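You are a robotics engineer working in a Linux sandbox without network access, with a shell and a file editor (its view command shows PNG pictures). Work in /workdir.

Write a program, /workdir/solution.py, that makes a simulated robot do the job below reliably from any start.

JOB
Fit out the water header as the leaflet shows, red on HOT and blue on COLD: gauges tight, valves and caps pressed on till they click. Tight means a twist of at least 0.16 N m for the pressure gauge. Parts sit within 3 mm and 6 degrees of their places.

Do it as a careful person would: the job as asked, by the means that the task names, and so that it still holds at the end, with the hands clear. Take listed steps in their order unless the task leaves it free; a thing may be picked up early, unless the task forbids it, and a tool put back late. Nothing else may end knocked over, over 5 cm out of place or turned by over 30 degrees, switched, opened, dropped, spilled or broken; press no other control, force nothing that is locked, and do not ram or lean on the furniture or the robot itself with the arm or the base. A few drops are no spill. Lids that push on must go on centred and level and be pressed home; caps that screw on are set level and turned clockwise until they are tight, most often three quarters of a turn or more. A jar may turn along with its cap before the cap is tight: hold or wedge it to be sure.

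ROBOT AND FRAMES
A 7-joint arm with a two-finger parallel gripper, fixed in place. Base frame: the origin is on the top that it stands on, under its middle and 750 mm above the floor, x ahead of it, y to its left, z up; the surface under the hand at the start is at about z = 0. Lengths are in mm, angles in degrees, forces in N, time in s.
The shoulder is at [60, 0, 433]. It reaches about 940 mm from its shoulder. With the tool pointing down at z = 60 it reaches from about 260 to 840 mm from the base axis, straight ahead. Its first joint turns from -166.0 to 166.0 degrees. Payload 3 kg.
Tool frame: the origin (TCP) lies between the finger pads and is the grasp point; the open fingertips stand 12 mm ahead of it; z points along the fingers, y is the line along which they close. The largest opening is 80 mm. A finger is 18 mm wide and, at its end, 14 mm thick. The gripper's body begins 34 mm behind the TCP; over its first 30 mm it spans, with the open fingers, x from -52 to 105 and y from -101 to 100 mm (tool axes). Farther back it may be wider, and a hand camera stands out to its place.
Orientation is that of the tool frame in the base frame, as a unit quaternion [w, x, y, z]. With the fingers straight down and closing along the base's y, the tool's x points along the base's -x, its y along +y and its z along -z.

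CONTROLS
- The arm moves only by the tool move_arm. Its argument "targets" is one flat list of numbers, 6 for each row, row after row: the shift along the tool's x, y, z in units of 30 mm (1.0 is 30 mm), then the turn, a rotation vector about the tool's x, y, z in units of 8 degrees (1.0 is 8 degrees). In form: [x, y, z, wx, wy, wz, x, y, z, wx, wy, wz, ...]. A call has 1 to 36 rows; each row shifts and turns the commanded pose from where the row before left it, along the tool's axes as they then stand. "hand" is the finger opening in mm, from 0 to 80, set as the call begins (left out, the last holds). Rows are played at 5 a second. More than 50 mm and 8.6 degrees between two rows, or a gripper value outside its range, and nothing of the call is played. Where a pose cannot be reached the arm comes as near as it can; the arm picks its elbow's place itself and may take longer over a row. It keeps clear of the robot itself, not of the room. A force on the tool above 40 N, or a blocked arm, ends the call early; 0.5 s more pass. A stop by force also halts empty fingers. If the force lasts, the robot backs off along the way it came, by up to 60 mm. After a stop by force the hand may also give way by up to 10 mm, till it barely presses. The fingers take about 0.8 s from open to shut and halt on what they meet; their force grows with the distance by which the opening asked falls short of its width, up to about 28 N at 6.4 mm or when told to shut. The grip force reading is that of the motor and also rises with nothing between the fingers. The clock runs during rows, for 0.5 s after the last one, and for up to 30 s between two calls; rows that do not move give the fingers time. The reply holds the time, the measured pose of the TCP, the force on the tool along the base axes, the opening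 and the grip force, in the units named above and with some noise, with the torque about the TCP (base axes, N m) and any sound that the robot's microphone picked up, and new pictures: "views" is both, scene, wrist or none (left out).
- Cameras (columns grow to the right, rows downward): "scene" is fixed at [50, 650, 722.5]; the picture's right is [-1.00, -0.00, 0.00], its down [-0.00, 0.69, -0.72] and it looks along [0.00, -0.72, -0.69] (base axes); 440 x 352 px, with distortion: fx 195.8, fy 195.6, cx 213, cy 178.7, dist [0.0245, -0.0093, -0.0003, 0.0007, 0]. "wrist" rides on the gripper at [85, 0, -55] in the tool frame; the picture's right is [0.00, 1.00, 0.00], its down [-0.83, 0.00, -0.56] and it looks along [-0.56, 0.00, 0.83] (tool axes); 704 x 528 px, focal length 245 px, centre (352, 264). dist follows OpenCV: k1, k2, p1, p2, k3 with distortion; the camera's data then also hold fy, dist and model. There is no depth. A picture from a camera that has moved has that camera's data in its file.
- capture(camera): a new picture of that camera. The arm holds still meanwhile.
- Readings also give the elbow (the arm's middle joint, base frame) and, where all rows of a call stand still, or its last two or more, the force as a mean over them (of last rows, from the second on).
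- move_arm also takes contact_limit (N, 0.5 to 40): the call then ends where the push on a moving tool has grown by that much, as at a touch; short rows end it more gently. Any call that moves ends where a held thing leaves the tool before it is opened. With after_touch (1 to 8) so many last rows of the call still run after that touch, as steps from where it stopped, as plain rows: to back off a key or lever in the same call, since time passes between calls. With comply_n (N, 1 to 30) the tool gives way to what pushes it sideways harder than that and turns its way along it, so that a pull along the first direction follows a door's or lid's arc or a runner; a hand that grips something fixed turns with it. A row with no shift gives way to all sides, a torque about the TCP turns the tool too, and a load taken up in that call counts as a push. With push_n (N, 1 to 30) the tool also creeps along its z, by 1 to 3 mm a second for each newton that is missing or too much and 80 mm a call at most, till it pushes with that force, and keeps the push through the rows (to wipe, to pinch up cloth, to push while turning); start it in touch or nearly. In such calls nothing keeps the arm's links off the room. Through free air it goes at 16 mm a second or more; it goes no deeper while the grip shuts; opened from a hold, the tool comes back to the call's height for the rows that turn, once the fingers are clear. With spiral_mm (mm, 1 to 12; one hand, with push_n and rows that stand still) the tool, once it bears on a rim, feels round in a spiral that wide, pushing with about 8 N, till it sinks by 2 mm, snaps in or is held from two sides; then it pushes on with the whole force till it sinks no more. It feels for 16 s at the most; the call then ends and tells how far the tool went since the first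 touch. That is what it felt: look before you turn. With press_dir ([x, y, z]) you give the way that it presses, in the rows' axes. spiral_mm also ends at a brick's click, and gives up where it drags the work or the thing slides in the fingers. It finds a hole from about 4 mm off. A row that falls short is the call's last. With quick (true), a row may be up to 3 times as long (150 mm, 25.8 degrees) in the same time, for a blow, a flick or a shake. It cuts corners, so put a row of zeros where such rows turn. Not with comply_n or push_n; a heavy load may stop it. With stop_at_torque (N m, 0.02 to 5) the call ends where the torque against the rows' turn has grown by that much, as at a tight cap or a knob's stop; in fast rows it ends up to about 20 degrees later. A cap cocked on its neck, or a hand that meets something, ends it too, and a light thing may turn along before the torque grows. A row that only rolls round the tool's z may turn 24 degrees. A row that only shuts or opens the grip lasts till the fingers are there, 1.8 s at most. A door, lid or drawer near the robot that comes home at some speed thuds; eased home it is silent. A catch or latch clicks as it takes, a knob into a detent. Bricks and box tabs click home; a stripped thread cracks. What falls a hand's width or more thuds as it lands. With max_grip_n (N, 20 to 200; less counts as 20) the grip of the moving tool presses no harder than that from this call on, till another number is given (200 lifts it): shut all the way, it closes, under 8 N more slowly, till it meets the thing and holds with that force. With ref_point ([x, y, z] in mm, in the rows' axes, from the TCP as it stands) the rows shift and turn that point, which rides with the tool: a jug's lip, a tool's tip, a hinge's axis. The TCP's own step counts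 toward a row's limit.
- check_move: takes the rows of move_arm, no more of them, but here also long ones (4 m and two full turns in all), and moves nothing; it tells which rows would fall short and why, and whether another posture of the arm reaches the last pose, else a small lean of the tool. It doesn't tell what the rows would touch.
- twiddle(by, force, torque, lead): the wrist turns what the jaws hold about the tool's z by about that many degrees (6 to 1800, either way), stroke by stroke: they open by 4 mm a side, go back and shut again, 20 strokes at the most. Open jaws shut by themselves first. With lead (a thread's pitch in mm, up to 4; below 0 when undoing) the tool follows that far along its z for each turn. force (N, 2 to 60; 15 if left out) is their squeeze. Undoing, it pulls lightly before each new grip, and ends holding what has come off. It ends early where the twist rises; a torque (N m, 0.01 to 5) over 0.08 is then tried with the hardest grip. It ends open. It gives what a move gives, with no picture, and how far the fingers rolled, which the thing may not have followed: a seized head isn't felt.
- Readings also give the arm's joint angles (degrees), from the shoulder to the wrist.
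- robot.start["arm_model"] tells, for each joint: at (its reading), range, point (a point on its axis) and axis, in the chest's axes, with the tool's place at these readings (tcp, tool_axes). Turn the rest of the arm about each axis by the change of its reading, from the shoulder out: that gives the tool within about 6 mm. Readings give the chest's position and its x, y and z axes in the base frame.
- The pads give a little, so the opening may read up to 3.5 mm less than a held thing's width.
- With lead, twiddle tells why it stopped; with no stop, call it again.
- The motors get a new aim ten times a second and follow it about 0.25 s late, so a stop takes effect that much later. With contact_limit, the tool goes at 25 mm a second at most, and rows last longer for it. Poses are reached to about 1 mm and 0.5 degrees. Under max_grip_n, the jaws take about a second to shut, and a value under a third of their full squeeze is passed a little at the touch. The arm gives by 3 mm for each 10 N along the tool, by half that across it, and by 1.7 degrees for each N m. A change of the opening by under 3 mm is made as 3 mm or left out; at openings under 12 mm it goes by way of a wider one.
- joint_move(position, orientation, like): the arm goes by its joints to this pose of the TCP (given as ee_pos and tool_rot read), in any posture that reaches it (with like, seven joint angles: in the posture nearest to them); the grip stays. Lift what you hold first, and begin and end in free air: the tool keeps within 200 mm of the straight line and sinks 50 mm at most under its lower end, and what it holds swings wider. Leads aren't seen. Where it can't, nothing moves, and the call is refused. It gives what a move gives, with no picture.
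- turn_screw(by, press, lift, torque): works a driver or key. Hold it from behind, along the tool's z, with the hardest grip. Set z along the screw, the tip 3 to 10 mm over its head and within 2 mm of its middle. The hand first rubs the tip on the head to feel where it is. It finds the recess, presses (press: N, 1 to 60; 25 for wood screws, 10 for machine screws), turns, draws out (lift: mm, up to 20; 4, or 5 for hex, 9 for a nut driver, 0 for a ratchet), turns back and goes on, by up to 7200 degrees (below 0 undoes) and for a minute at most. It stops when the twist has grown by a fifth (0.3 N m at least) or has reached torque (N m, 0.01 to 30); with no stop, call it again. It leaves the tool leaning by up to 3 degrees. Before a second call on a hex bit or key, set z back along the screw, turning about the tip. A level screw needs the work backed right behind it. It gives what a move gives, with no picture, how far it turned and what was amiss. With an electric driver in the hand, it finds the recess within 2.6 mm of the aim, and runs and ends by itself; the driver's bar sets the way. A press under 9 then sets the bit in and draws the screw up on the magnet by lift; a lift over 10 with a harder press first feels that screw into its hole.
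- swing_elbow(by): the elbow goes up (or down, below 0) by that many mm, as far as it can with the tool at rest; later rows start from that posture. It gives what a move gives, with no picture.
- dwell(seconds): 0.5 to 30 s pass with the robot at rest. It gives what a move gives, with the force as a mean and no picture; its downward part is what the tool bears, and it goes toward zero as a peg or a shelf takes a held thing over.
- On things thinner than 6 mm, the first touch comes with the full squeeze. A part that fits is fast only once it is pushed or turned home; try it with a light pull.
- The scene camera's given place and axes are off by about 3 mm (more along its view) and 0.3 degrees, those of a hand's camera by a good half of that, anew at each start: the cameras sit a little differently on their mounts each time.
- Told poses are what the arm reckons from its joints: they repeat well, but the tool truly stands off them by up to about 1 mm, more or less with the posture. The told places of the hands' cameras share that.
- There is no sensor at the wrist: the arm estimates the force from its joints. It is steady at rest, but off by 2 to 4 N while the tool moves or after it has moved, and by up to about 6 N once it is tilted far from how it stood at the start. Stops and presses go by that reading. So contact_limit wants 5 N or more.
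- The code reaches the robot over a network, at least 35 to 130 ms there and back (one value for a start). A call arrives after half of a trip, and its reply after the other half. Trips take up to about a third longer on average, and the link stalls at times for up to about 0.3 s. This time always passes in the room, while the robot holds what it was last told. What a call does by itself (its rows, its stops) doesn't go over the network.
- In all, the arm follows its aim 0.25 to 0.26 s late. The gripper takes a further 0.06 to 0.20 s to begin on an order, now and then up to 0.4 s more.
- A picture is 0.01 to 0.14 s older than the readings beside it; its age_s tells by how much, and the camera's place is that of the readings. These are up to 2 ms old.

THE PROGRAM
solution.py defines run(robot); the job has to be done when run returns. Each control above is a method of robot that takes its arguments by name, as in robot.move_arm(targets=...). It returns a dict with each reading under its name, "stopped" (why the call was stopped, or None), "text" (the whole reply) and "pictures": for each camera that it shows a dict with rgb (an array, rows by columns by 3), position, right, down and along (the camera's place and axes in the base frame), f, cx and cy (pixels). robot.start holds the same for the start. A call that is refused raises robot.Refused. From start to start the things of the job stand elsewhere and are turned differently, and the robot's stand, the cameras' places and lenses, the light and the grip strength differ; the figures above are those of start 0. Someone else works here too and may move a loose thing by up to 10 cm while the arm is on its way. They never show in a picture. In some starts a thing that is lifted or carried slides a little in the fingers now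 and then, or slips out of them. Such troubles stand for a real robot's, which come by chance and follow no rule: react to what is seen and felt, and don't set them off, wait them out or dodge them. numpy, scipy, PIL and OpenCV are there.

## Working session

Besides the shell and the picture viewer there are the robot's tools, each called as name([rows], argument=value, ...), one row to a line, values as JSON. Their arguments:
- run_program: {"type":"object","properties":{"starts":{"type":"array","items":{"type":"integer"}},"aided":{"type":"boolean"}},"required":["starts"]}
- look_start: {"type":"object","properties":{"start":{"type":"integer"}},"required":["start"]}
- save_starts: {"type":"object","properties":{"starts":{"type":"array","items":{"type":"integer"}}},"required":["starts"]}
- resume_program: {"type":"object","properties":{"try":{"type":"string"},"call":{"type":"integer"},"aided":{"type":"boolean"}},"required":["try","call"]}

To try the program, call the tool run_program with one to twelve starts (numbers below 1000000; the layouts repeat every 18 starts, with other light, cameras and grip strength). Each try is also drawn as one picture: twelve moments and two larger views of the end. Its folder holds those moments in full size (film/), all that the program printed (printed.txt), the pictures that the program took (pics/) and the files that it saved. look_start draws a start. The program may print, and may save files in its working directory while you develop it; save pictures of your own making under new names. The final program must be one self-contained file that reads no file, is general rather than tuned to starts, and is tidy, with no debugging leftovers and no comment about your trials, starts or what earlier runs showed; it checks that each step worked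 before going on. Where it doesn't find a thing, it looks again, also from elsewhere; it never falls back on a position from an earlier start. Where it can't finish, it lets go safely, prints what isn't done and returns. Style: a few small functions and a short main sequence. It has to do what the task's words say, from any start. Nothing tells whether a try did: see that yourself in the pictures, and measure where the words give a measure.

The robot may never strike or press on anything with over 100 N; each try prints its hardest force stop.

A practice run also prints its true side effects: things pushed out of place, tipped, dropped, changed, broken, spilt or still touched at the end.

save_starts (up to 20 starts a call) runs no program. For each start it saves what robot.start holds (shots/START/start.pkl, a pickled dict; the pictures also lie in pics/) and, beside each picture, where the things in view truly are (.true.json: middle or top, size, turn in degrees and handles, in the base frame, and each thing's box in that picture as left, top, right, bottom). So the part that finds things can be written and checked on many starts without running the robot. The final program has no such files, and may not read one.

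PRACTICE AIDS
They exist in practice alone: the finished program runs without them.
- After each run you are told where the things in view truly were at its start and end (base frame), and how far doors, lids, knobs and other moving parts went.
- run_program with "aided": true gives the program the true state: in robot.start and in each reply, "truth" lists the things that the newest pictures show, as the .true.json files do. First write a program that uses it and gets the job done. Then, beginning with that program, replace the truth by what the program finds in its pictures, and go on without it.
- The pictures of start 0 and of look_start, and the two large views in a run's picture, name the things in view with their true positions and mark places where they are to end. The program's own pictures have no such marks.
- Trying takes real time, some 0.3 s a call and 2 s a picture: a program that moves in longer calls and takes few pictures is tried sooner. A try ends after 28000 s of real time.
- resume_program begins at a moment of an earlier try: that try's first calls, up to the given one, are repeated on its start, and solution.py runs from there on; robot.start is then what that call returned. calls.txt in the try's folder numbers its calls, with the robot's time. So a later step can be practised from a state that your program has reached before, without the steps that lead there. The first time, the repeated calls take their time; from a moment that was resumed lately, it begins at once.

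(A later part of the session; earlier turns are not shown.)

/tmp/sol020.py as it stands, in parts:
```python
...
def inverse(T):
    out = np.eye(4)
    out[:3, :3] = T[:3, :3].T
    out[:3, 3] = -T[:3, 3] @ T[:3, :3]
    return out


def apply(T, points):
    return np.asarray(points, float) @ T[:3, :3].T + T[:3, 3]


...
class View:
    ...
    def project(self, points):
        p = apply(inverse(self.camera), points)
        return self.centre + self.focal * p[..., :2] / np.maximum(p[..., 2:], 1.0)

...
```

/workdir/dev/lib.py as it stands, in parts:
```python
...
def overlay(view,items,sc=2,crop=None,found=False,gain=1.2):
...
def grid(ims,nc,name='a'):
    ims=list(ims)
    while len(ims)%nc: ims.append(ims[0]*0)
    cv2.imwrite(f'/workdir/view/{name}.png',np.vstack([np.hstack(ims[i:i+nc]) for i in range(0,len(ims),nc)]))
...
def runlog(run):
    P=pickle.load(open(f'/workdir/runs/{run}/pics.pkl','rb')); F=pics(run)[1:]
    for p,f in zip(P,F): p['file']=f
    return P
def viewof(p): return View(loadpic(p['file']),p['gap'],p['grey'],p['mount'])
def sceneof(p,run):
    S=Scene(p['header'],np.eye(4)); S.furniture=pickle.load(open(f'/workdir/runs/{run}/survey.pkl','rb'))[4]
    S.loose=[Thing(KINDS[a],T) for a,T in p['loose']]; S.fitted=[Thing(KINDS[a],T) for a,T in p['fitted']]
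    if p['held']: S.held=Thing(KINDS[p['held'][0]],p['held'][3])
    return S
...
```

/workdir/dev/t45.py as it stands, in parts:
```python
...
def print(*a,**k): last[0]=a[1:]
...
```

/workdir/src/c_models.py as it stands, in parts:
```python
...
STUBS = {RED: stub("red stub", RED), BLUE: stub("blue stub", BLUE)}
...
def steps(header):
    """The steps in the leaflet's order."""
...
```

```bash
cd /workdir && grep -n -B14 -A22 "NOT HOME" runs/030_start8/log.txt | cut -c1-200; grep -n -B22 -A45 "askew" runs/030_start4/log.txt | cut -c1-200
```

```text
782- #630 picture 82
783-   held blue stub [ 0.73 -0.16 -0.32] [-0.02 -0.48  0.1 ] 1.73 1.73
784-   site [ 0.33  0.27 -0.19]
785- #631 move_arm {} t 1117.2 p [ 74.3 -39.5 193.3] F [-0.1, -1.4, 0.5] gap 15.1 j [ -2   2   6 157   0  35   2]  
786- #632 move_arm {'contact_limit': 7} t 1120.7 p [ 74.3 -39.5 166.7] F [-1.8, -0.8, 3.9] gap 15.1 j [  4   8   0 156   1  31   2]  
787-   foot 94.77568067184193 mouth 113.5 seat 94.5
788- #633 move_arm {} t 1121.9 p [ 74.1 -39.  166.4] F [-3.0, -0.8, 12.0] gap 15.1 j [  4   8   0 156   1  31   2]  
789-   pressed 94.48515452778948  12.0
790- #634 move_arm {} t 1122.8 p [ 74.1 -39.1 166.5] F [-2.2, -1.2, 4.8] gap 15.1 j [  4   8   0 156   1  31   2]  
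791- #635 move_arm {'hand': 34.0} t 1124.2 p [ 74.1 -39.2 166.5] F [-0.8, -1.3, 0.5] gap 34.2 j [  4   8   0 156   1  31   2]  
792- #636 move_arm {} t 1125.7 p [ 73.7 -39.5 210.8] F [-0.5, -0.9, -1.1] gap 34.2 j [  4  -1   0 157   1  38   2]  
793- #637 picture 83
794-   on seat 0.92 0.64 0.76
795-   seen blue stub on COLD outlet 3 [-0.01 -0.35  4.51] [0.21 0.2  1.85]
796:NOT HOME blue stub on COLD outlet 3 True
797- #638 joint_move {} t 1127.1 p [ 74.9 -41.7 224.6] F [0.0, -0.1, -1.3] gap 34.2 j [  3  -9   1 167   0  22   4]  
798- #639 move_arm {} t 1128.0 p [ 74.9 -41.7 224.5] F [-0.1, 0.0, -1.3] gap 34.2 j [  3  -9   1 167   0  22   4]  
799- #640 picture 84
800-   on seat 0.93 0.65 0.77
801- #641 move_arm {} t 1129.2 p [ 75.1 -41.3 218.5] F [0.1, 0.8, 0.7] gap 34.2 j [  3  -7   1 167   0  20   4]  
802- #642 move_arm {'contact_limit': 8} t 1132.1 p [ 75.2 -40.7 169.1] F [0.4, -0.2, 0.6] gap 34.2 j [  3   5   1 166  -1  10   5]  
803- #643 move_arm {'hand': 0.0} t 1133.3 p [ 75.2 -40.7 169.1] F [0.5, -0.1, 0.7] gap 15.1 j [  3   5   1 166  -1  10   5]  
804- #644 move_arm {} t 1134.2 p [ 75.2 -40.7 169.1] F [0.5, 0.0, 0.6] gap 15.1 j [  3   5   1 166  -1  10   5]  
805- #645 move_arm {} t 1135.4 p [ 75.  -40.8 168.9] F [0.3, -0.5, 8.2] gap 15.1 j [  3   5   0 166  -2   9   5]  
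806- #646 move_arm {} t 1136.5 p [ 74.7 -40.3 168.8] F [-1.3, -0.1, 17.0] gap 15.1 j [  3   5   1 166  -1   9   5]  
807-   pressed 95.34554589083385  17.0
808- #647 move_arm {} t 1137.5 p [ 74.8 -41.2 169. ] F [0.8, -1.1, 0.6] gap 15.1 j [  3   4   1 166  -1  10   5]  
809- #648 move_arm {'hand': 34.0} t 1138.6 p [ 74.8 -41.2 169. ] F [0.9, -0.9, 0.0] gap 33.9 j [  3   5   1 166  -1  10   5]  
810- #649 move_arm {} t 1140.2 p [ 74.7 -41.6 213.9] F [0.9, -0.8, -2.0] gap 33.9 j [  3  -6   1 167   0  19   4]  
811- #650 picture 85
812-   on seat 0.94 0.67 0.77
813-   seen blue stub on COLD outlet 3 [-0.17 -0.31  0.54] [-0.33  0.29  4.89]
814-take cap on HOT outlet 1 [-344.96 -225.06   13.6 ] 0 [16. 15.  0.  0.  0. 18.  0.] 0.0 True
815- #651 move_arm {'hand': 44.0} t 1145.9 p [ 74.7 -41.5 213.9] F [0.7, -0.8, -2.2] gap 44.1 j [  3  -6   1 167   0  19   4]  
816- #652 joint_move {} t 1147.5 p [-148.8  -57.   204.9] F [0.9, -1.0, 0.1] gap 44.1 j [ 36   4   1 155   0  21  30]  
817- #653 joint_move {} t 1149.2 p [-345.3 -225.   185.3] F [2.1, -2.1, -0.1] gap 44.1 j [ 69  15   1 143  -1  22  57]  
818- #654 move_arm {} t 1150.6 p [-344.7 -225.1   85.4] F [0.5, 0.6, 1.1] gap 44.1 j [ 70  32   1 139  -2   9  58]  
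750- #609 picture 81
751-   on seat 0.89 0.7 0.71
752-   seen red stub on HOT outlet 3 [-0.23  0.11  0.13] [-1.47 -0.29  4.36]
753-take blue stub on COLD outlet 1 [321.89  41.95  44.97] 0 [ 69. 142.   0.   0.   0.  18.   0.] 0.1 True
754- #610 move_arm {} t 1079.9 p [ 74.8  41.5 242.1] F [0.1, 0.9, -1.3] gap 34.2 j [  8  17   0 128   1  35 -43]  
755- #611 joint_move {} t 1082.0 p [201.7  62.5 245.6] F [1.1, 2.4, 0.1] gap 34.2 j [  0  30   0 104   0  45 -96]  
756- #612 joint_move {} t 1084.0 p [322.1  41.6 241.6] F [-0.8, 2.9, 0.5] gap 34.2 j [  -7   44   -1   81    0   55 -150]  
757- #613 move_arm {} t 1085.4 p [321.8  41.4 142.8] F [1.3, 0.3, 0.0] gap 34.2 j [  -8   54    0   80    0   47 -150]  
758- #614 picture 82
759-   closer 1.22 1.22
760- #615 move_arm {} t 1086.5 p [327.9  42.5 128.1] F [-1.7, 0.6, 0.5] gap 34.2 j [  -8   56    0   77    0   47 -150]  
761- #616 move_arm {'contact_limit': 8} t 1089.5 p [327.9  42.4  78.6] F [0.6, -0.3, 1.8] gap 34.2 j [  -8   63    1   73   -1   44 -149]  
762- #617 move_arm {'hand': 0.0} t 1090.7 p [328.   42.4  78.7] F [0.6, -0.3, 2.1] gap 14.8 j [  -8   63    1   73   -1   44 -149]  
763- #618 move_arm {} t 1092.3 p [327.6  42.8 108.2] F [-0.1, 0.2, -1.5] gap 14.8 j [  -7   59   -1   76    1   46 -150]  
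764- #619 move_arm {} t 1094.2 p [327.7  43.  257.8] F [-0.4, 0.9, 1.0] gap 14.8 j [  -8   44    0   79    0   57 -150]  
765- #620 move_arm {} t 1095.2 p [327.5  42.6 267.1] F [0.3, 0.0, -0.3] gap 14.8 j [  -8   43    0   79    0   58 -150]  
766- #621 joint_move {} t 1097.5 p [122.4  54.5 287.9] F [0.5, 0.8, 1.3] gap 14.8 j [  5  18   0 118   0  45 -90]  
767- #622 joint_move {} t 1099.6 p [-74.9 -43.  266.8] F [0.8, 1.0, -1.1] gap 14.8 j [ 14  -8   4 156   1  31 -31]  
768- #623 move_arm {} t 1100.8 p [-74.9 -42.5 217. ] F [-0.4, 0.7, 1.7] gap 14.8 j [ 14   1   4 156   0  22 -30]  
769- #624 move_arm {} t 1101.8 p [-74.8 -42.6 202.9] F [-1.5, 0.2, 0.5] gap 14.8 j [ 14   4   4 156   0  20 -30]  
770- #625 picture 83
771-   SLID blue stub [ 8.3  -0.05 -4.77] [-0.2   4.09  2.3 ] 1.25 1.38
772:blue stub on COLD outlet 1: the blue stub sits askew in the fingers
773- #626 move_arm {} t 1103.2 p [-74.8 -42.6 243.2] F [-0.2, 0.5, -2.2] gap 14.8 j [ 14  -4   4 156   1  27 -30]  
774- #627 joint_move {} t 1105.5 p [  57.8 -112.5  174.7] F [0.1, 2.6, 1.4] gap 14.8 j [ -6  12   3 150   4  20 -91]  
775- #628 joint_move {} t 1107.7 p [ 147.6 -243.6   94. ] F [1.2, 2.3, 0.5] gap 14.8 j [ -25   28    1  143    9   13 -152]  
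776- #629 move_arm {} t 1108.7 p [ 147.5 -243.3   94.1] F [1.2, 2.3, 0.5] gap 14.8 j [ -25   28    1  144    9   13 -152]  
777- #630 picture 84
778-   SLID blue stub [0.84 0.06 4.91] [-0.14 -2.93 -0.79] 1.4 1.7
779- #631 move_arm {} t 1110.5 p [ 146.  -242.7   99.2] F [0.7, -0.4, -0.6] gap 14.8 j [ -22   27    0  145    8   10 -151]  
780- #632 picture 85
781-   held blue stub [ 0.18  0.09 -0.14] [-0.09 -0.15 -0.73] 1.78 1.78
782- #633 move_arm {'contact_limit': 5} t 1113.5 p [ 146.7 -242.6   73.9] F [0.4, 1.1, 2.4] gap 14.8 j [ -23   32    0  143    8    6 -151] stopped in row 11: the force on the tool changed by as much 
783- #634 move_arm {'hand': 34.0} t 1114.4 p [ 146.7 -242.6   73.9] F [0.5, 1.0, 2.0] gap 33.9 j [ -23   32    0  143    8    6 -151]  
784- #635 move_arm {} t 1116.0 p [ 145.8 -242.9  118.2] F [0.0, 0.7, 0.9] gap 33.9 j [ -23   23    0  147    6   12 -149]  
785-take blue stub on COLD outlet 1 [ 155.32 -244.9    40.  ] 0 [ 69. 282.   0.   0.   0.  18.   0.] 0.1 True
786- #636 joint_move {} t 1119.8 p [ 148.8 -242.7  123.5] F [0.4, -1.1, 0.9] gap 33.9 j [-23  22   0 147   5  12 -99]  
787- #637 joint_move {} t 1121.8 p [ 151.2 -243.8  127.9] F [-0.3, 1.7, -0.3] gap 33.9 j [-24  22   0 147   3  12 -47]  
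788- #638 joint_move {} t 1123.7 p [ 153.3 -244.3  132.9] F [-0.7, 1.1, 0.4] gap 33.9 j [-23  21  -1 147   3  12   2]  
789- #639 joint_move {} t 1125.6 p [ 154.9 -244.9  137.3] F [0.7, 0.5, 1.1] gap 33.9 j [-24  20   0 147   1  13  53]  
790- #640 move_arm {} t 1126.6 p [ 154.9 -244.9  137.3] F [0.7, 0.5, 1.0] gap 33.9 j [-24  20   0 147   1  13  53]  
791- #641 picture 86
792-   closer 1.74 1.74
793- #642 move_arm {} t 1127.8 p [ 154.2 -244.6  122.9] F [-0.5, 0.7, 1.4] gap 33.9 j [-24  23   0 146   1  11  53]  
794- #643 move_arm {'contact_limit': 8} t 1130.8 p [ 153.8 -244.9   72.8] F [0.4, -0.3, 0.4] gap 33.9 j [-24  32   0 143   1   5  53]  
795- #644 move_arm {'hand': 0.0} t 1131.9 p [ 153.9 -244.8   72.9] F [0.4, -0.2, 0.5] gap 15.1 j [-24  32   0 143   1   5  53]  
796- #645 move_arm {} t 1133.5 p [ 154.2 -244.9  102.9] F [-0.1, 1.4, -0.6] gap 15.1 j [-24  27   0 145   2   8  52]  
797- #646 move_arm {} t 1134.7 p [ 153.7 -245.4  127.4] F [-0.3, 0.1, -1.0] gap 15.1 j [-24  22  -1 147   2  11  52]  
798- #647 joint_move {} t 1136.5 p [  57.6 -116.5  175.2] F [-1.3, -1.0, -0.6] gap 15.1 j [ -3  12   0 152   1  17  12]  
799- #648 joint_move {} t 1138.2 p [-75.1 -41.6 216.9] F [-1.1, -0.6, 0.7] gap 15.1 j [ 13   1   5 156   0  22 -30]  
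800- #649 move_arm {} t 1139.2 p [-74.7 -41.8 216.7] F [-1.2, -0.6, 0.7] gap 15.1 j [ 13   1   5 156   0  22 -30]  
801- #650 move_arm {} t 1140.1 p [-74.9 -41.6 202.4] F [0.4, -0.3, 2.0] gap 15.1 j [ 13   4   5 156  -1  19 -29]  
802- #651 picture 87
803-   held blue stub [-0.49 -0.16  0.08] [-0.17  0.72 -0.06] 1.69 1.69
804-   site [-0.07  0.51 -0.37]
805- #652 move_arm {} t 1141.3 p [-75.3 -42.6 194.1] F [0.1, 0.4, 3.4] gap 15.1 j [ 13   6   5 157   0  17 -30]  
806- #653 move_arm {'contact_limit': 7} t 1144.9 p [-75.4 -42.2 167.6] F [0.1, -2.6, 2.4] gap 15.1 j [ 18  11   0 156   1  12 -30]  
807-   foot 94.62000202853766 mouth 113.5 seat 94.5
808- #654 move_arm {} t 1146.0 p [-75.  -41.9 167.5] F [-1.3, -1.4, 9.6] gap 15.1 j [ 18  11   0 156   1  12 -31]  
809- #655 move_arm {} t 1147.2 p [-75.  -41.5 167.1] F [-1.7, -0.9, 16.2] gap 15.1 j [ 18  11   0 156   1  12 -31]  
810-   pressed 94.12252763136514  16.2
811- #656 move_arm {} t 1148.2 p [-75.3 -41.8 167.2] F [0.4, -0.3, 0.8] gap 15.1 j [ 18  11   0 156   1  12 -31]  
812- #657 move_arm {'hand': 34.0} t 1149.3 p [-75.3 -41.9 167.1] F [0.4, -0.1, 0.6] gap 34.2 j [ 18  11   0 156   1  12 -31]  
813- #658 move_arm {} t 1150.9 p [-75.6 -42.3 212.2] F [0.0, -0.8, -0.9] gap 34.2 j [ 18   2   0 157   1  20 -30]  
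814- #659 picture 88
815-   on seat 0.92 0.68 0.68
816-   seen blue stub on COLD outlet 1 [-0.34 -0.28  1.38] [-0.39 -0.03  5.25]
817-take blue stub on COLD outlet 2 [371.52  48.07  44.97] 0 [ 69. 412.   0.   0.   0.  18.   0.] 0.0 True
```

```bash
cd /workdir && cat > dev/t50.py <<'E'
exec(open('/workdir/dev/lib.py').read())
run='030_start4'; P=runlog(run); ims=[]
for i in (116,117,118,119,120,121):
    p=P[i-1]; v=viewof(p); S=sceneof(p,run); st=steps(S.header)[19]; H=inverse(S.header)
    c=v.project(apply(st.seat,Z*15)); x,y=int(c[0]),int(c[1])
    items=[(STUBS[BLUE].shape,steps(S.header)[13].seat)]
    ims.append(cv2.resize(overlay(v,items,4,(x-55,y-70,x+55,y+50),gain=1.6),(440,480)))
    print(i,[(t['name'],apply(H,t['centre']).round(1),t['tilt']) for t in p['truth'] if np.linalg.norm(np.array(t['centre'])[:2]-st.seat[:2,3])<25])
grid(ims,3)
for i,p in enumerate(P):
    if p['header'] is not None and i>85:
        H=inverse(p['header']); r=[(apply(H,t['centre']).round(1)[:2],t['tilt']) for t in p['truth'] if 'stub' in t['name'] and t['centre'][2]>100]
        if i%6==0: print(i,r)
E
OMP_NUM_THREADS=1 python3 dev/t50.py | sed 's/array//g'
```

```text
116 [('blue pipe stub', ([ 75.1, -40.8, 134. ]), 1), ('test cap', ([ 74.4, -42.9, 204. ]), 0), ('blue valve', ([ 75.1, -47.9,  85. ]), 1)]
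117 [('blue pipe stub', ([ 75.8, -41.5, 134. ]), 1), ('test cap', ([ 75.8, -44.3, 203. ]), 1), ('blue valve', ([ 75.1, -47.9,  85. ]), 1)]
118 [('blue pipe stub', ([ 75.1, -42.2, 134. ]), 0), ('test cap', ([ 74.4, -45.8, 181. ]), 19), ('blue valve', ([ 75.8, -48.6,  85. ]), 0)]
119 [('blue pipe stub', ([ 75.1, -42.2, 134. ]), 0), ('test cap', ([ 74.4, -45.8, 181. ]), 19), ('blue valve', ([ 75.8, -48.6,  85. ]), 0)]
120 [('blue pipe stub', ([ 74.4, -42.9, 134. ]), 0), ('test cap', ([ 75.1, -46.5, 181. ]), 19), ('blue valve', ([ 75.1, -49.3,  85. ]), 0)]
121 [('blue pipe stub', ([ 74.4, -42.9, 134. ]), 0), ('test cap', ([ 75.1, -46.5, 181. ]), 19), ('blue valve', ([ 75.1, -49.3,  85. ]), 0)]
90 [(([-75.5,  41.9]), 1), (([74.4, 41.9]), 1), (([-0.6, 41.9]), 1), (([ -0.5, -45.8]), 1), (([-75.5, -41.6]), 1)]
96 [(([-75.5,  41.9]), 1), (([74.4, 41.9]), 1), (([-0.6, 41.9]), 1), (([  0.2, -42.2]), 0), (([-75.5, -41.6]), 1), (([ 75.1, -40.8]), 1)]
102 [(([-75.5,  40.5]), 0), (([74.4, 41.9]), 1), (([ 0.1, 41.2]), 0), (([  0.2, -42.2]), 0), (([-75.5, -41.6]), 1), (([ 75.1, -40.8]), 1)]
108 [(([-75.5,  40.5]), 0), (([74.4, 40.5]), 0), (([ 0.1, 41.2]), 0), (([  0.2, -42.2]), 0), (([-75.5, -41.6]), 1), (([ 75.1, -40.8]), 1)]
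114 [(([-75.5,  40.5]), 0), (([74.4, 40.5]), 0), (([ 0.1, 41.2]), 0), (([  0.2, -43.7]), 0), (([-75.5, -43. ]), 0), (([ 75.1, -40.8]), 1)]
120 [(([-75.5,  40.5]), 0), (([74.4, 40.5]), 0), (([ 0.1, 41.2]), 0), (([  0.2, -43.7]), 0), (([-75.5, -43. ]), 0), (([ 74.4, -42.9]), 0)]
126 [(([-75.5,  40.5]), 0), (([74.4, 40.5]), 0), (([ 0.1, 41.2]), 0), (([  0.2, -43.7]), 0), (([-75.5, -43. ]), 0), (([ 75.1, -42.2]), 0)]
132 [(([-75.5,  40.5]), 0), (([74.4, 40.5]), 0), (([ 0.1, 41.2]), 0), (([  0.2, -43.7]), 0), (([-75.5, -43. ]), 0), (([ 75.1, -42.2]), 0)]
```

View /workdir/view/a.png

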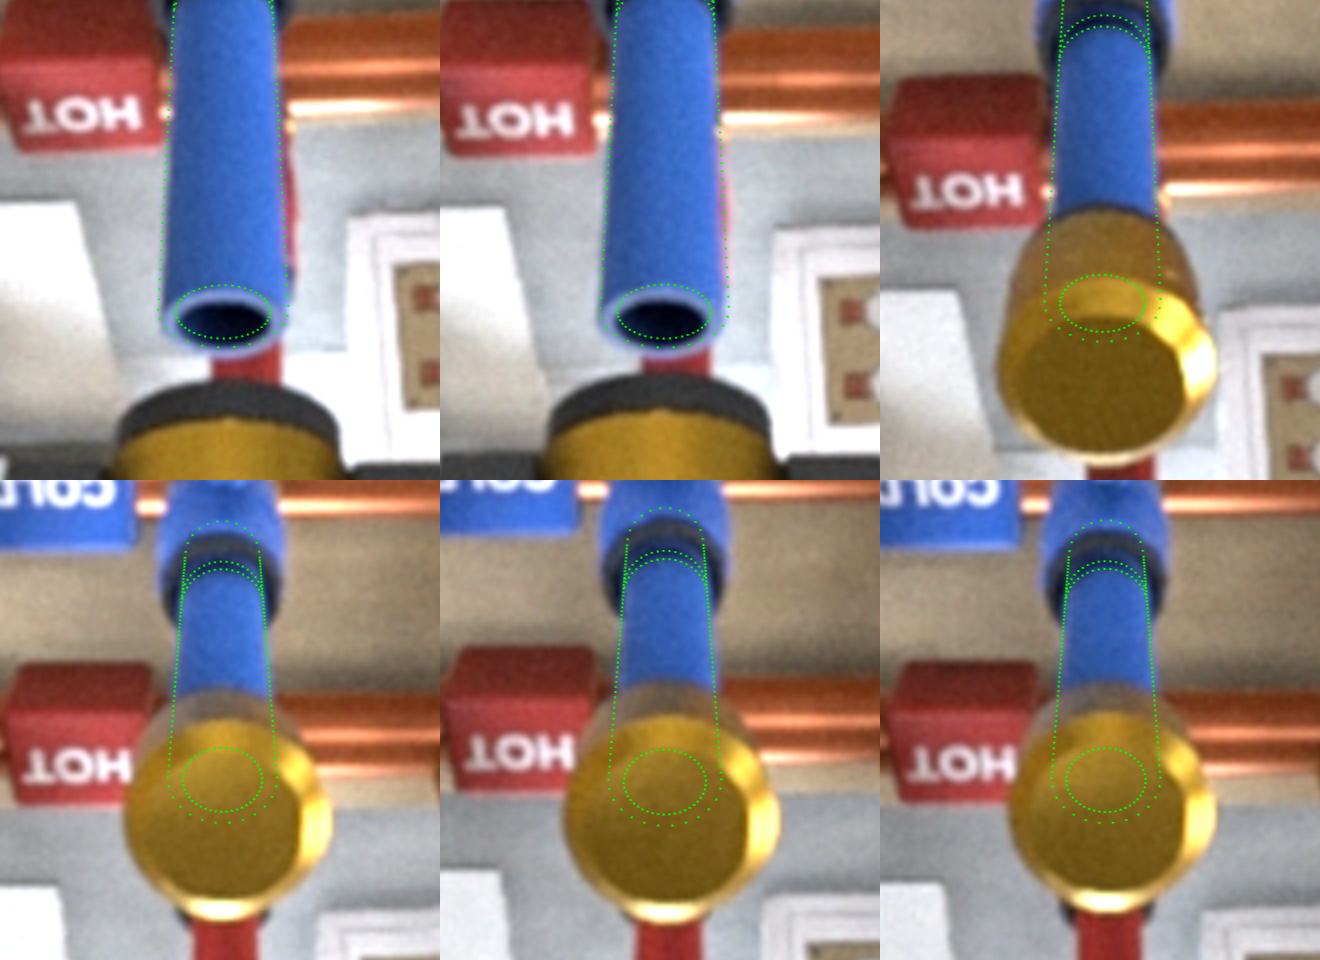

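```bash
cd /workdir; wc -l src/*.py; cat src/a_base.py src/b_shapes.py src/c_models.py
```

```text
   85 src/a_base.py
  107 src/b_shapes.py
   90 src/c_models.py
  297 src/d_vision.py
  258 src/e_scene.py
  151 src/f_arm.py
  239 src/g_plan.py
  381 src/h_job.py
 1608 total
"""Fit out the water header: gauges, valves, pipe stubs and test caps, in the leaflet's order.

Lengths are mm, angles degrees. Poses are 4x4 matrices in the base frame. A part's own z runs
from its foot to its top; a valve's lever points along its own x.
"""
import contextlib
import copy
import functools
import itertools

import cv2
import numpy as np
from scipy.spatial import cKDTree
from scipy.spatial.transform import Rotation

X, Y, Z = np.eye(3)


# ---------------------------------------------------------------- geometry

def pose(at=(0, 0, 0), turn=(0, 0, 0)):
    """The pose at a point, turned by a rotation vector."""
    T = np.eye(4)
    T[:3, :3] = cv2.Rodrigues(np.radians(np.asarray(turn, float)))[0]
    T[:3, 3] = at
    return T


def inverse(T):
    out = np.eye(4)
    out[:3, :3] = T[:3, :3].T
    out[:3, 3] = -T[:3, 3] @ T[:3, :3]
    return out


def apply(T, points):
    return np.asarray(points, float) @ T[:3, :3].T + T[:3, 3]


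def shifted(T, by):
    return pose(by) @ T


def unit(v):
    return v / np.maximum(np.linalg.norm(v, axis=-1, keepdims=True), 1e-9)


def heading(v):
    return np.degrees(np.arctan2(v[1], v[0]))


def towards(angle):
    return np.array([np.cos(np.radians(angle)), np.sin(np.radians(angle)), 0.0])


def angle_between(a, b):
    return np.degrees(np.arccos(np.clip(unit(a) @ unit(b), -1, 1)))


def turn_between(A, B):
    """The rotation vector, in A's axes, that turns A into B."""
    return Rotation.from_matrix(A[:3, :3].T @ B[:3, :3]).as_rotvec(degrees=True)


def alike(A, B, shift, turn):
    return np.linalg.norm((A - B)[:3, 3]) < shift and np.linalg.norm(turn_between(A, B)) < turn


def spaced(path, step, turn=8.0):
    """The path with poses put in, so that none is more than a step or a turn from the one before."""
    out = [path[0]]
    for A, B in zip(path, path[1:]):
        shift, swing = B[:3, 3] - A[:3, 3], turn_between(A, B)
        n = int(max(np.linalg.norm(shift) / step, np.linalg.norm(swing) / turn)) + 1
        out += [shifted(A @ pose(turn=swing * t), shift * t) for t in np.arange(1, n + 1) / n]
    return out


def wrapped(angle):
    return (angle + 180) % 360 - 180


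def hand_pose(at, yaw, pitch=0.0, roll=0.0):
    """Fingers down, the camera looking towards yaw; pitch swings the fingers that way."""
    return pose(at, Z * yaw) @ pose(turn=X * roll) @ pose(turn=Y * (180 - pitch))


# ---------------------------------------------------------------- shapes

PAINTS = RED, BLUE, BRASS, COPPER, WOOD, BLACK, WHITE = range(7)
NOTHING = -1


class Piece:
    """A convex solid of one paint between two polygons."""

    def __init__(self, paint, foot, top):
        self.paint, n = paint, len(foot)
        self.corners = np.vstack([foot, top])
        self.middle = self.corners.mean(0)
        self.radius = np.linalg.norm(self.corners - self.middle, axis=1).max()
        after = np.roll(np.arange(n), -1)
        end = unit(np.cross(top[1] - top[0], top[2] - top[1]))
        self.normals = np.vstack([unit(np.cross(foot[after] - foot, top - foot)), -end, end])
        self.offsets = (self.normals * np.vstack([foot, foot[:1], top[:1]])).sum(1)
        self.edges = [edge for i, j in enumerate(after) for edge in
                      ((foot[i], foot[j], i, n), (top[i], top[j], i, n + 1), (foot[j], top[j], i, j))]
        self.faces = [(foot[i], foot[j], top[j], top[i]) for i, j in enumerate(after)]
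        for ring in (foot, top):
            self.faces += [(ring[i], ring[j], ring.mean(0), ring.mean(0)) for i, j in enumerate(after)]
        self.face_normals = self.normals[np.r_[0:n, [n] * n, [n + 1] * n]]


def drum(paint, z0, z1, r0, r1=None, at=np.eye(4), sides=24):
    angles = np.arange(sides) * 2 * np.pi / sides
    ring = np.c_[np.cos(angles), np.sin(angles), 0 * angles] * (1 + (np.pi / sides) ** 2 / 6)
    return Piece(paint, apply(at, ring * r0 + Z * z0), apply(at, ring * (r1 or r0) + Z * z1))


def block(paint, xs, ys, zs):
    ring = np.array([[xs[i], ys[j], 0.0] for i, j in ((0, 0), (1, 0), (1, 1), (0, 1))])
    return Piece(paint, ring + Z * zs[0], ring + Z * zs[1])


def taper(foot, top, at=np.eye(4)):
    """A solid between two level rectangles, each given as (xs, ys, z)."""
    return Piece(WHITE, *(apply(at, block(WHITE, xs, ys, (z, z + 1)).corners[:4]) for xs, ys, z in (foot, top)))


class Shape:
    """Pieces joined into one thing, with points spread along its edges and over its skin.
    Its creases are rings (z, radius) that show from close by, though the paint does not change there."""

    def __init__(self, pieces, edge_step=1.5, skin_step=4.0, dots=110, creases=()):
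        self.pieces = pieces
        self.creases = np.array([np.r_[towards(a) * r + Z * z, towards(a + 90)]
                                 for z, r in creases for a in range(0, 360, 8)]).reshape(-1, 6)
        edges, skin = [], []
        for piece in pieces:
            for a, b, i, j in piece.edges:
                n = max(1, round(np.linalg.norm(b - a) / edge_step))
                edges += [np.r_[a + (b - a) * t, unit(b - a), piece.normals[i], piece.normals[j],
                                piece.middle, piece.paint] for t in (np.arange(n) + 0.5) / n]
            for (a, b, c, d), normal in zip(piece.faces, piece.face_normals):
                area = np.linalg.norm(np.cross(c - a, d - b)) / 2
                m, n = (max(1, round(np.linalg.norm(side) / skin_step)) for side in (b - a, d - a))
                for s, t in itertools.product((np.arange(m) + 0.5) / m, (np.arange(n) + 0.5) / n):
                    point = (a + (b - a) * s) * (1 - t) + (d + (c - d) * s) * t
                    share = area / (m * n) * (2 * (1 - t) if (c == d).all() else 1)
                    skin.append(np.r_[point, normal, share, piece.paint])
        self.edges, skin = np.array(edges), np.array(skin)
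        self.skin = skin[~self.contains(skin[:, :3] + 0.3 * skin[:, 3:6])]
        sharp = (self.edges[:, 6:9] * self.edges[:, 9:12]).sum(1) < 0.6
        self.points = np.vstack([self.skin[:, :3], self.edges[sharp, :3][::2]])
        area = np.cumsum(self.skin[:, 6])
        self.dots = self.skin[np.searchsorted(area, (np.arange(dots) + 0.5) / dots * area[-1])]
        self.dots[:, 6] = area[-1] / dots

    def contains(self, points):
        return np.any([(points @ p.normals.T < p.offsets).all(1) for p in self.pieces], axis=0)

    def cast(self, eye, points):
        """Paint first met by the rays from eye through points, and where (1 at the point)."""
        rays = points - eye
        paint, reach = np.full(len(rays), NOTHING), np.full(len(rays), np.inf)
        for p in self.pieces:
            near = np.linalg.norm(np.cross(unit(rays), p.middle - eye), axis=1) < p.radius
            near = np.flatnonzero(near)
            slope = rays[near] @ p.normals.T + 1e-12
            t = (p.offsets - p.normals @ eye) / slope
            enter, leave = np.where(slope < 0, t, 0).max(1), np.where(slope > 0, t, np.inf).min(1)
            hit = (enter < leave) & (enter < reach[near])
            paint[near[hit]], reach[near[hit]] = p.paint, enter[hit]
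        return paint, reach

    def outline(self, eye, focal):
        """Seen borders between paints: points, outward directions, inner and outer paints."""
        sight = self.edges[:, :3] - eye
        e = self.edges[(sight * self.edges[:, 6:9]).sum(1) * (sight * self.edges[:, 9:12]).sum(1) < 0]
        points, paint = e[:, :3], e[:, 15].astype(int)
        out = unit(np.cross(e[:, 3:6], points - eye))
        out *= np.sign((out * (points - e[:, 12:15])).sum(1, keepdims=True))
        far = np.linalg.norm(points - eye, axis=1)
        pixel = out * far[:, None] / focal
        _, reach = self.cast(eye, points + 0.1 * pixel)
        inner, outer = self.cast(eye, points - pixel)[0], self.cast(eye, points + 1.5 * pixel)[0]
        seen = (inner == paint) & (outer != paint) & ((1 - reach) * far < 1.0)
        sight = self.creases[:, :3] - eye
        own, reach = self.cast(eye, self.creases[:, :3])
        shows = (abs(1 - reach) * far.mean() < 0.6) & (far.mean() < 0.9 * focal)
        creases = self.creases[:, :3], unit(np.cross(self.creases[:, 3:], sight)), own, own
        return [np.concatenate([a[seen], b[shows]]) for a, b in zip((points, out, paint, outer), creases)]


# ---------------------------------------------------------------- the things of the job

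# The header's frame: origin between the middle spigots, x towards the gauges, y towards HOT.
SPIGOT_TOP, NIPPLE_TOP, NIPPLE_X, SPIGOT_XS = 72.5, 68.0, 165.0, (-75.0, 0.0, 75.0)
ROW_Y = {RED: 42.0, BLUE: -42.0}
BOARD = block(WOOD, (-139.7, 239.3), (-84.7, 84.7), (0, 18.1))
BENCH_X, BENCH_Y = (-545, 645), (-545, 150)


def header_shape():
    pieces = [BOARD]
    for paint, y in ROW_Y.items():
        along, nipple = pose((0, y, 36.2), Y * 90), pose((NIPPLE_X, y, 0))
        pieces += [drum(COPPER, *size, at=along)
                   for size in ((-121, 216, 13.1), (-121.1, -109.2, 14.6), (204.1, 216.1, 14.6))]
        pieces += [block(paint, xs, (y - 16.8, y + 16.8), (18, 50.7)) for xs in ((-45.2, -30.8), (96.8, 139.3))]
        pieces += [drum(BRASS, 42, 56.5, 11.4, at=nipple), drum(BRASS, 56.5, NIPPLE_TOP, 5.8, at=nipple)]
        for spigot in (pose((x, y, 0)) for x in SPIGOT_XS):
            pieces += [drum(COPPER, 42, 56.5, 11.4, at=spigot), drum(COPPER, 56.5, SPIGOT_TOP, 7.7, at=spigot)]
    return Shape(pieces, 3, 6, 600)


HEADER = header_shape()
LEAFLET_X = -165
LEAFLET = Shape([taper(((-290, 280), (0, 30), 0), ((-290, 280), (150, 180), 260))], 3, 10)
# The hand comes down from above, so what overhangs counts as solid all the way down.
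BACK_SIGN = Shape([block(WHITE, (138, 568), (134, 200), (0, 5)), block(WHITE, (136, 568), (176, 330), (0, 260))]
                  + [taper(((x - 7, x + 7), (138, 180), 0), ((x - 7, x + 7), (176, 180), 95)) for x in (225, 479)], 3, 12)
ROBOT_STAND = Shape([block(BLACK, (-204, 151), (-134, 219), (0, 104)), drum(WHITE, 100, 330, 75, at=pose(X * 60), sides=16),
                     drum(WHITE, 100, 850, 28, at=pose((-150, 180, 0)), sides=12)], 3, 10)


class Kind:
    """A sort of thing: its shape, the ways it rests (tilt, roll), its width between the pads,
    where along it they may hold it, and the tilt from which it still comes to stand."""

    def __init__(self, name, paint, pieces, stances, width=0.0, holds=(), sway=0.0, creases=()):
        self.name, self.paint, self.stances, self.width, self.holds = name, paint, stances, width, holds
        self.shape, self.sway = Shape(pieces, creases=creases), sway
        self.corners = np.vstack([piece.corners for piece in pieces])
        self.length = self.corners[:, 2].max()
        self.middle = Z * self.length / 2


def valve(name, paint):
    profile = ((8.4, 12.7), (15.5, 12.7), (21.4, 13.65), (32.7, 13.65), (38.7, 12.7), (52.1, 12.7))
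    pieces = [drum(paint, z0, z1, r0, r1) for (z0, r0), (z1, r1) in zip(profile, profile[1:])]
    pieces += [drum(BRASS, 0, 1, 12.7, 13.7), drum(BRASS, 1, 8.4, 13.7), drum(BLACK, 52.1, 57, 11.85),
               drum(paint, 12, 18, 4, at=pose(Z * 28, Y * 90), sides=12),
               block(paint, (17.5, 24.3), (-3.1, 3.1), (14.9, 41.5))]
    return Kind(name, paint, pieces, ((90, 65), (90, -65), (0, 0), (180, 0)), 25, (48.5, 50, 51.5, 5), 10,
                ((0, 9.6), (57, 9.8)))


def stub(name, paint):
    return Kind(name, paint, [drum(paint, 0, 80, 7.85)], ((0, 0), (90, 0)), 16, (69, 40, 11), 6,
                ((0, 5.7), (20.7, 7.85), (24.2, 7.85), (80, 5.7)))


VALVES = {RED: valve("red valve", RED), BLUE: valve("blue valve", BLUE)}
STUBS = {RED: stub("red stub", RED), BLUE: stub("blue stub", BLUE)}
CAP = Kind("cap", BRASS, [drum(BLACK, 0, 5.1, 12), drum(BRASS, 5.1, 24.2, 12.9), drum(BRASS, 24.2, 27.2, 12.9, 10)],
           ((0, 0), (90, 0), (180, 0)), 26, (16.5, 11), 20, ((0, 9.8), (17.6, 12.9), (24.2, 12.9), (27.2, 10)))
GAUGE = Kind("gauge", WHITE, [drum(BRASS, 0, 17.3, 12), drum(BLACK, 17.3, 19.3, 21.5, 24.5), drum(BLACK, 19.3, 37.8, 24.55),
                              drum(BLACK, 37.8, 38.7, 24.55, 22.8), drum(WHITE, 38.3, 38.8, 22.1)],
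             ((0, 0), (57, 0), (90, 0), (180, 0)), 50, (28.3,), 17)
RACK = Kind("rack", WOOD, [block(WOOD, (-75, 75), (-25, 25), (0, 24))], ((0, 0),))
HOLES = ((-50, 0, 5), (0, 0, 5), (50, 0, 5))
KIT = {VALVES[RED]: 3, VALVES[BLUE]: 3, CAP: 6, GAUGE: 2, RACK: 2, STUBS[RED]: 3, STUBS[BLUE]: 3}
VALVE_SEAT, STUB_SEAT, CAP_SEAT, GAUGE_SEAT = 56.5, 94.5, 155.5, 56.0


class Step:
    """A part, its seat on the header, and the height of the mouth that leads to the seat."""

    def __init__(self, kind, seat, mouth, place):
        self.kind, self.seat, self.mouth, self.name = kind, seat, mouth, f"{kind.name} on {place}"


def steps(header):
    """The steps in the leaflet's order."""
    sides = {RED: "HOT", BLUE: "COLD"}
    outlets = [(paint, header @ pose((x, y, 0)), f"{sides[paint]} outlet {n}")
               for paint, y in ROW_Y.items() for n, x in enumerate(SPIGOT_XS, 1)]
    return ([Step(GAUGE, header @ pose((NIPPLE_X, y, GAUGE_SEAT)), NIPPLE_TOP, sides[p]) for p, y in ROW_Y.items()]
            + [Step(VALVES[p], T @ pose(Z * VALVE_SEAT, -Z * 90), SPIGOT_TOP, name) for p, T, name in outlets]
            + [Step(STUBS[p], T @ pose(Z * STUB_SEAT), VALVE_SEAT + VALVES[p].length, name) for p, T, name in outlets]
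            + [Step(CAP, T @ pose(Z * CAP_SEAT), STUB_SEAT + STUBS[p].length, name) for p, T, name in outlets])
```

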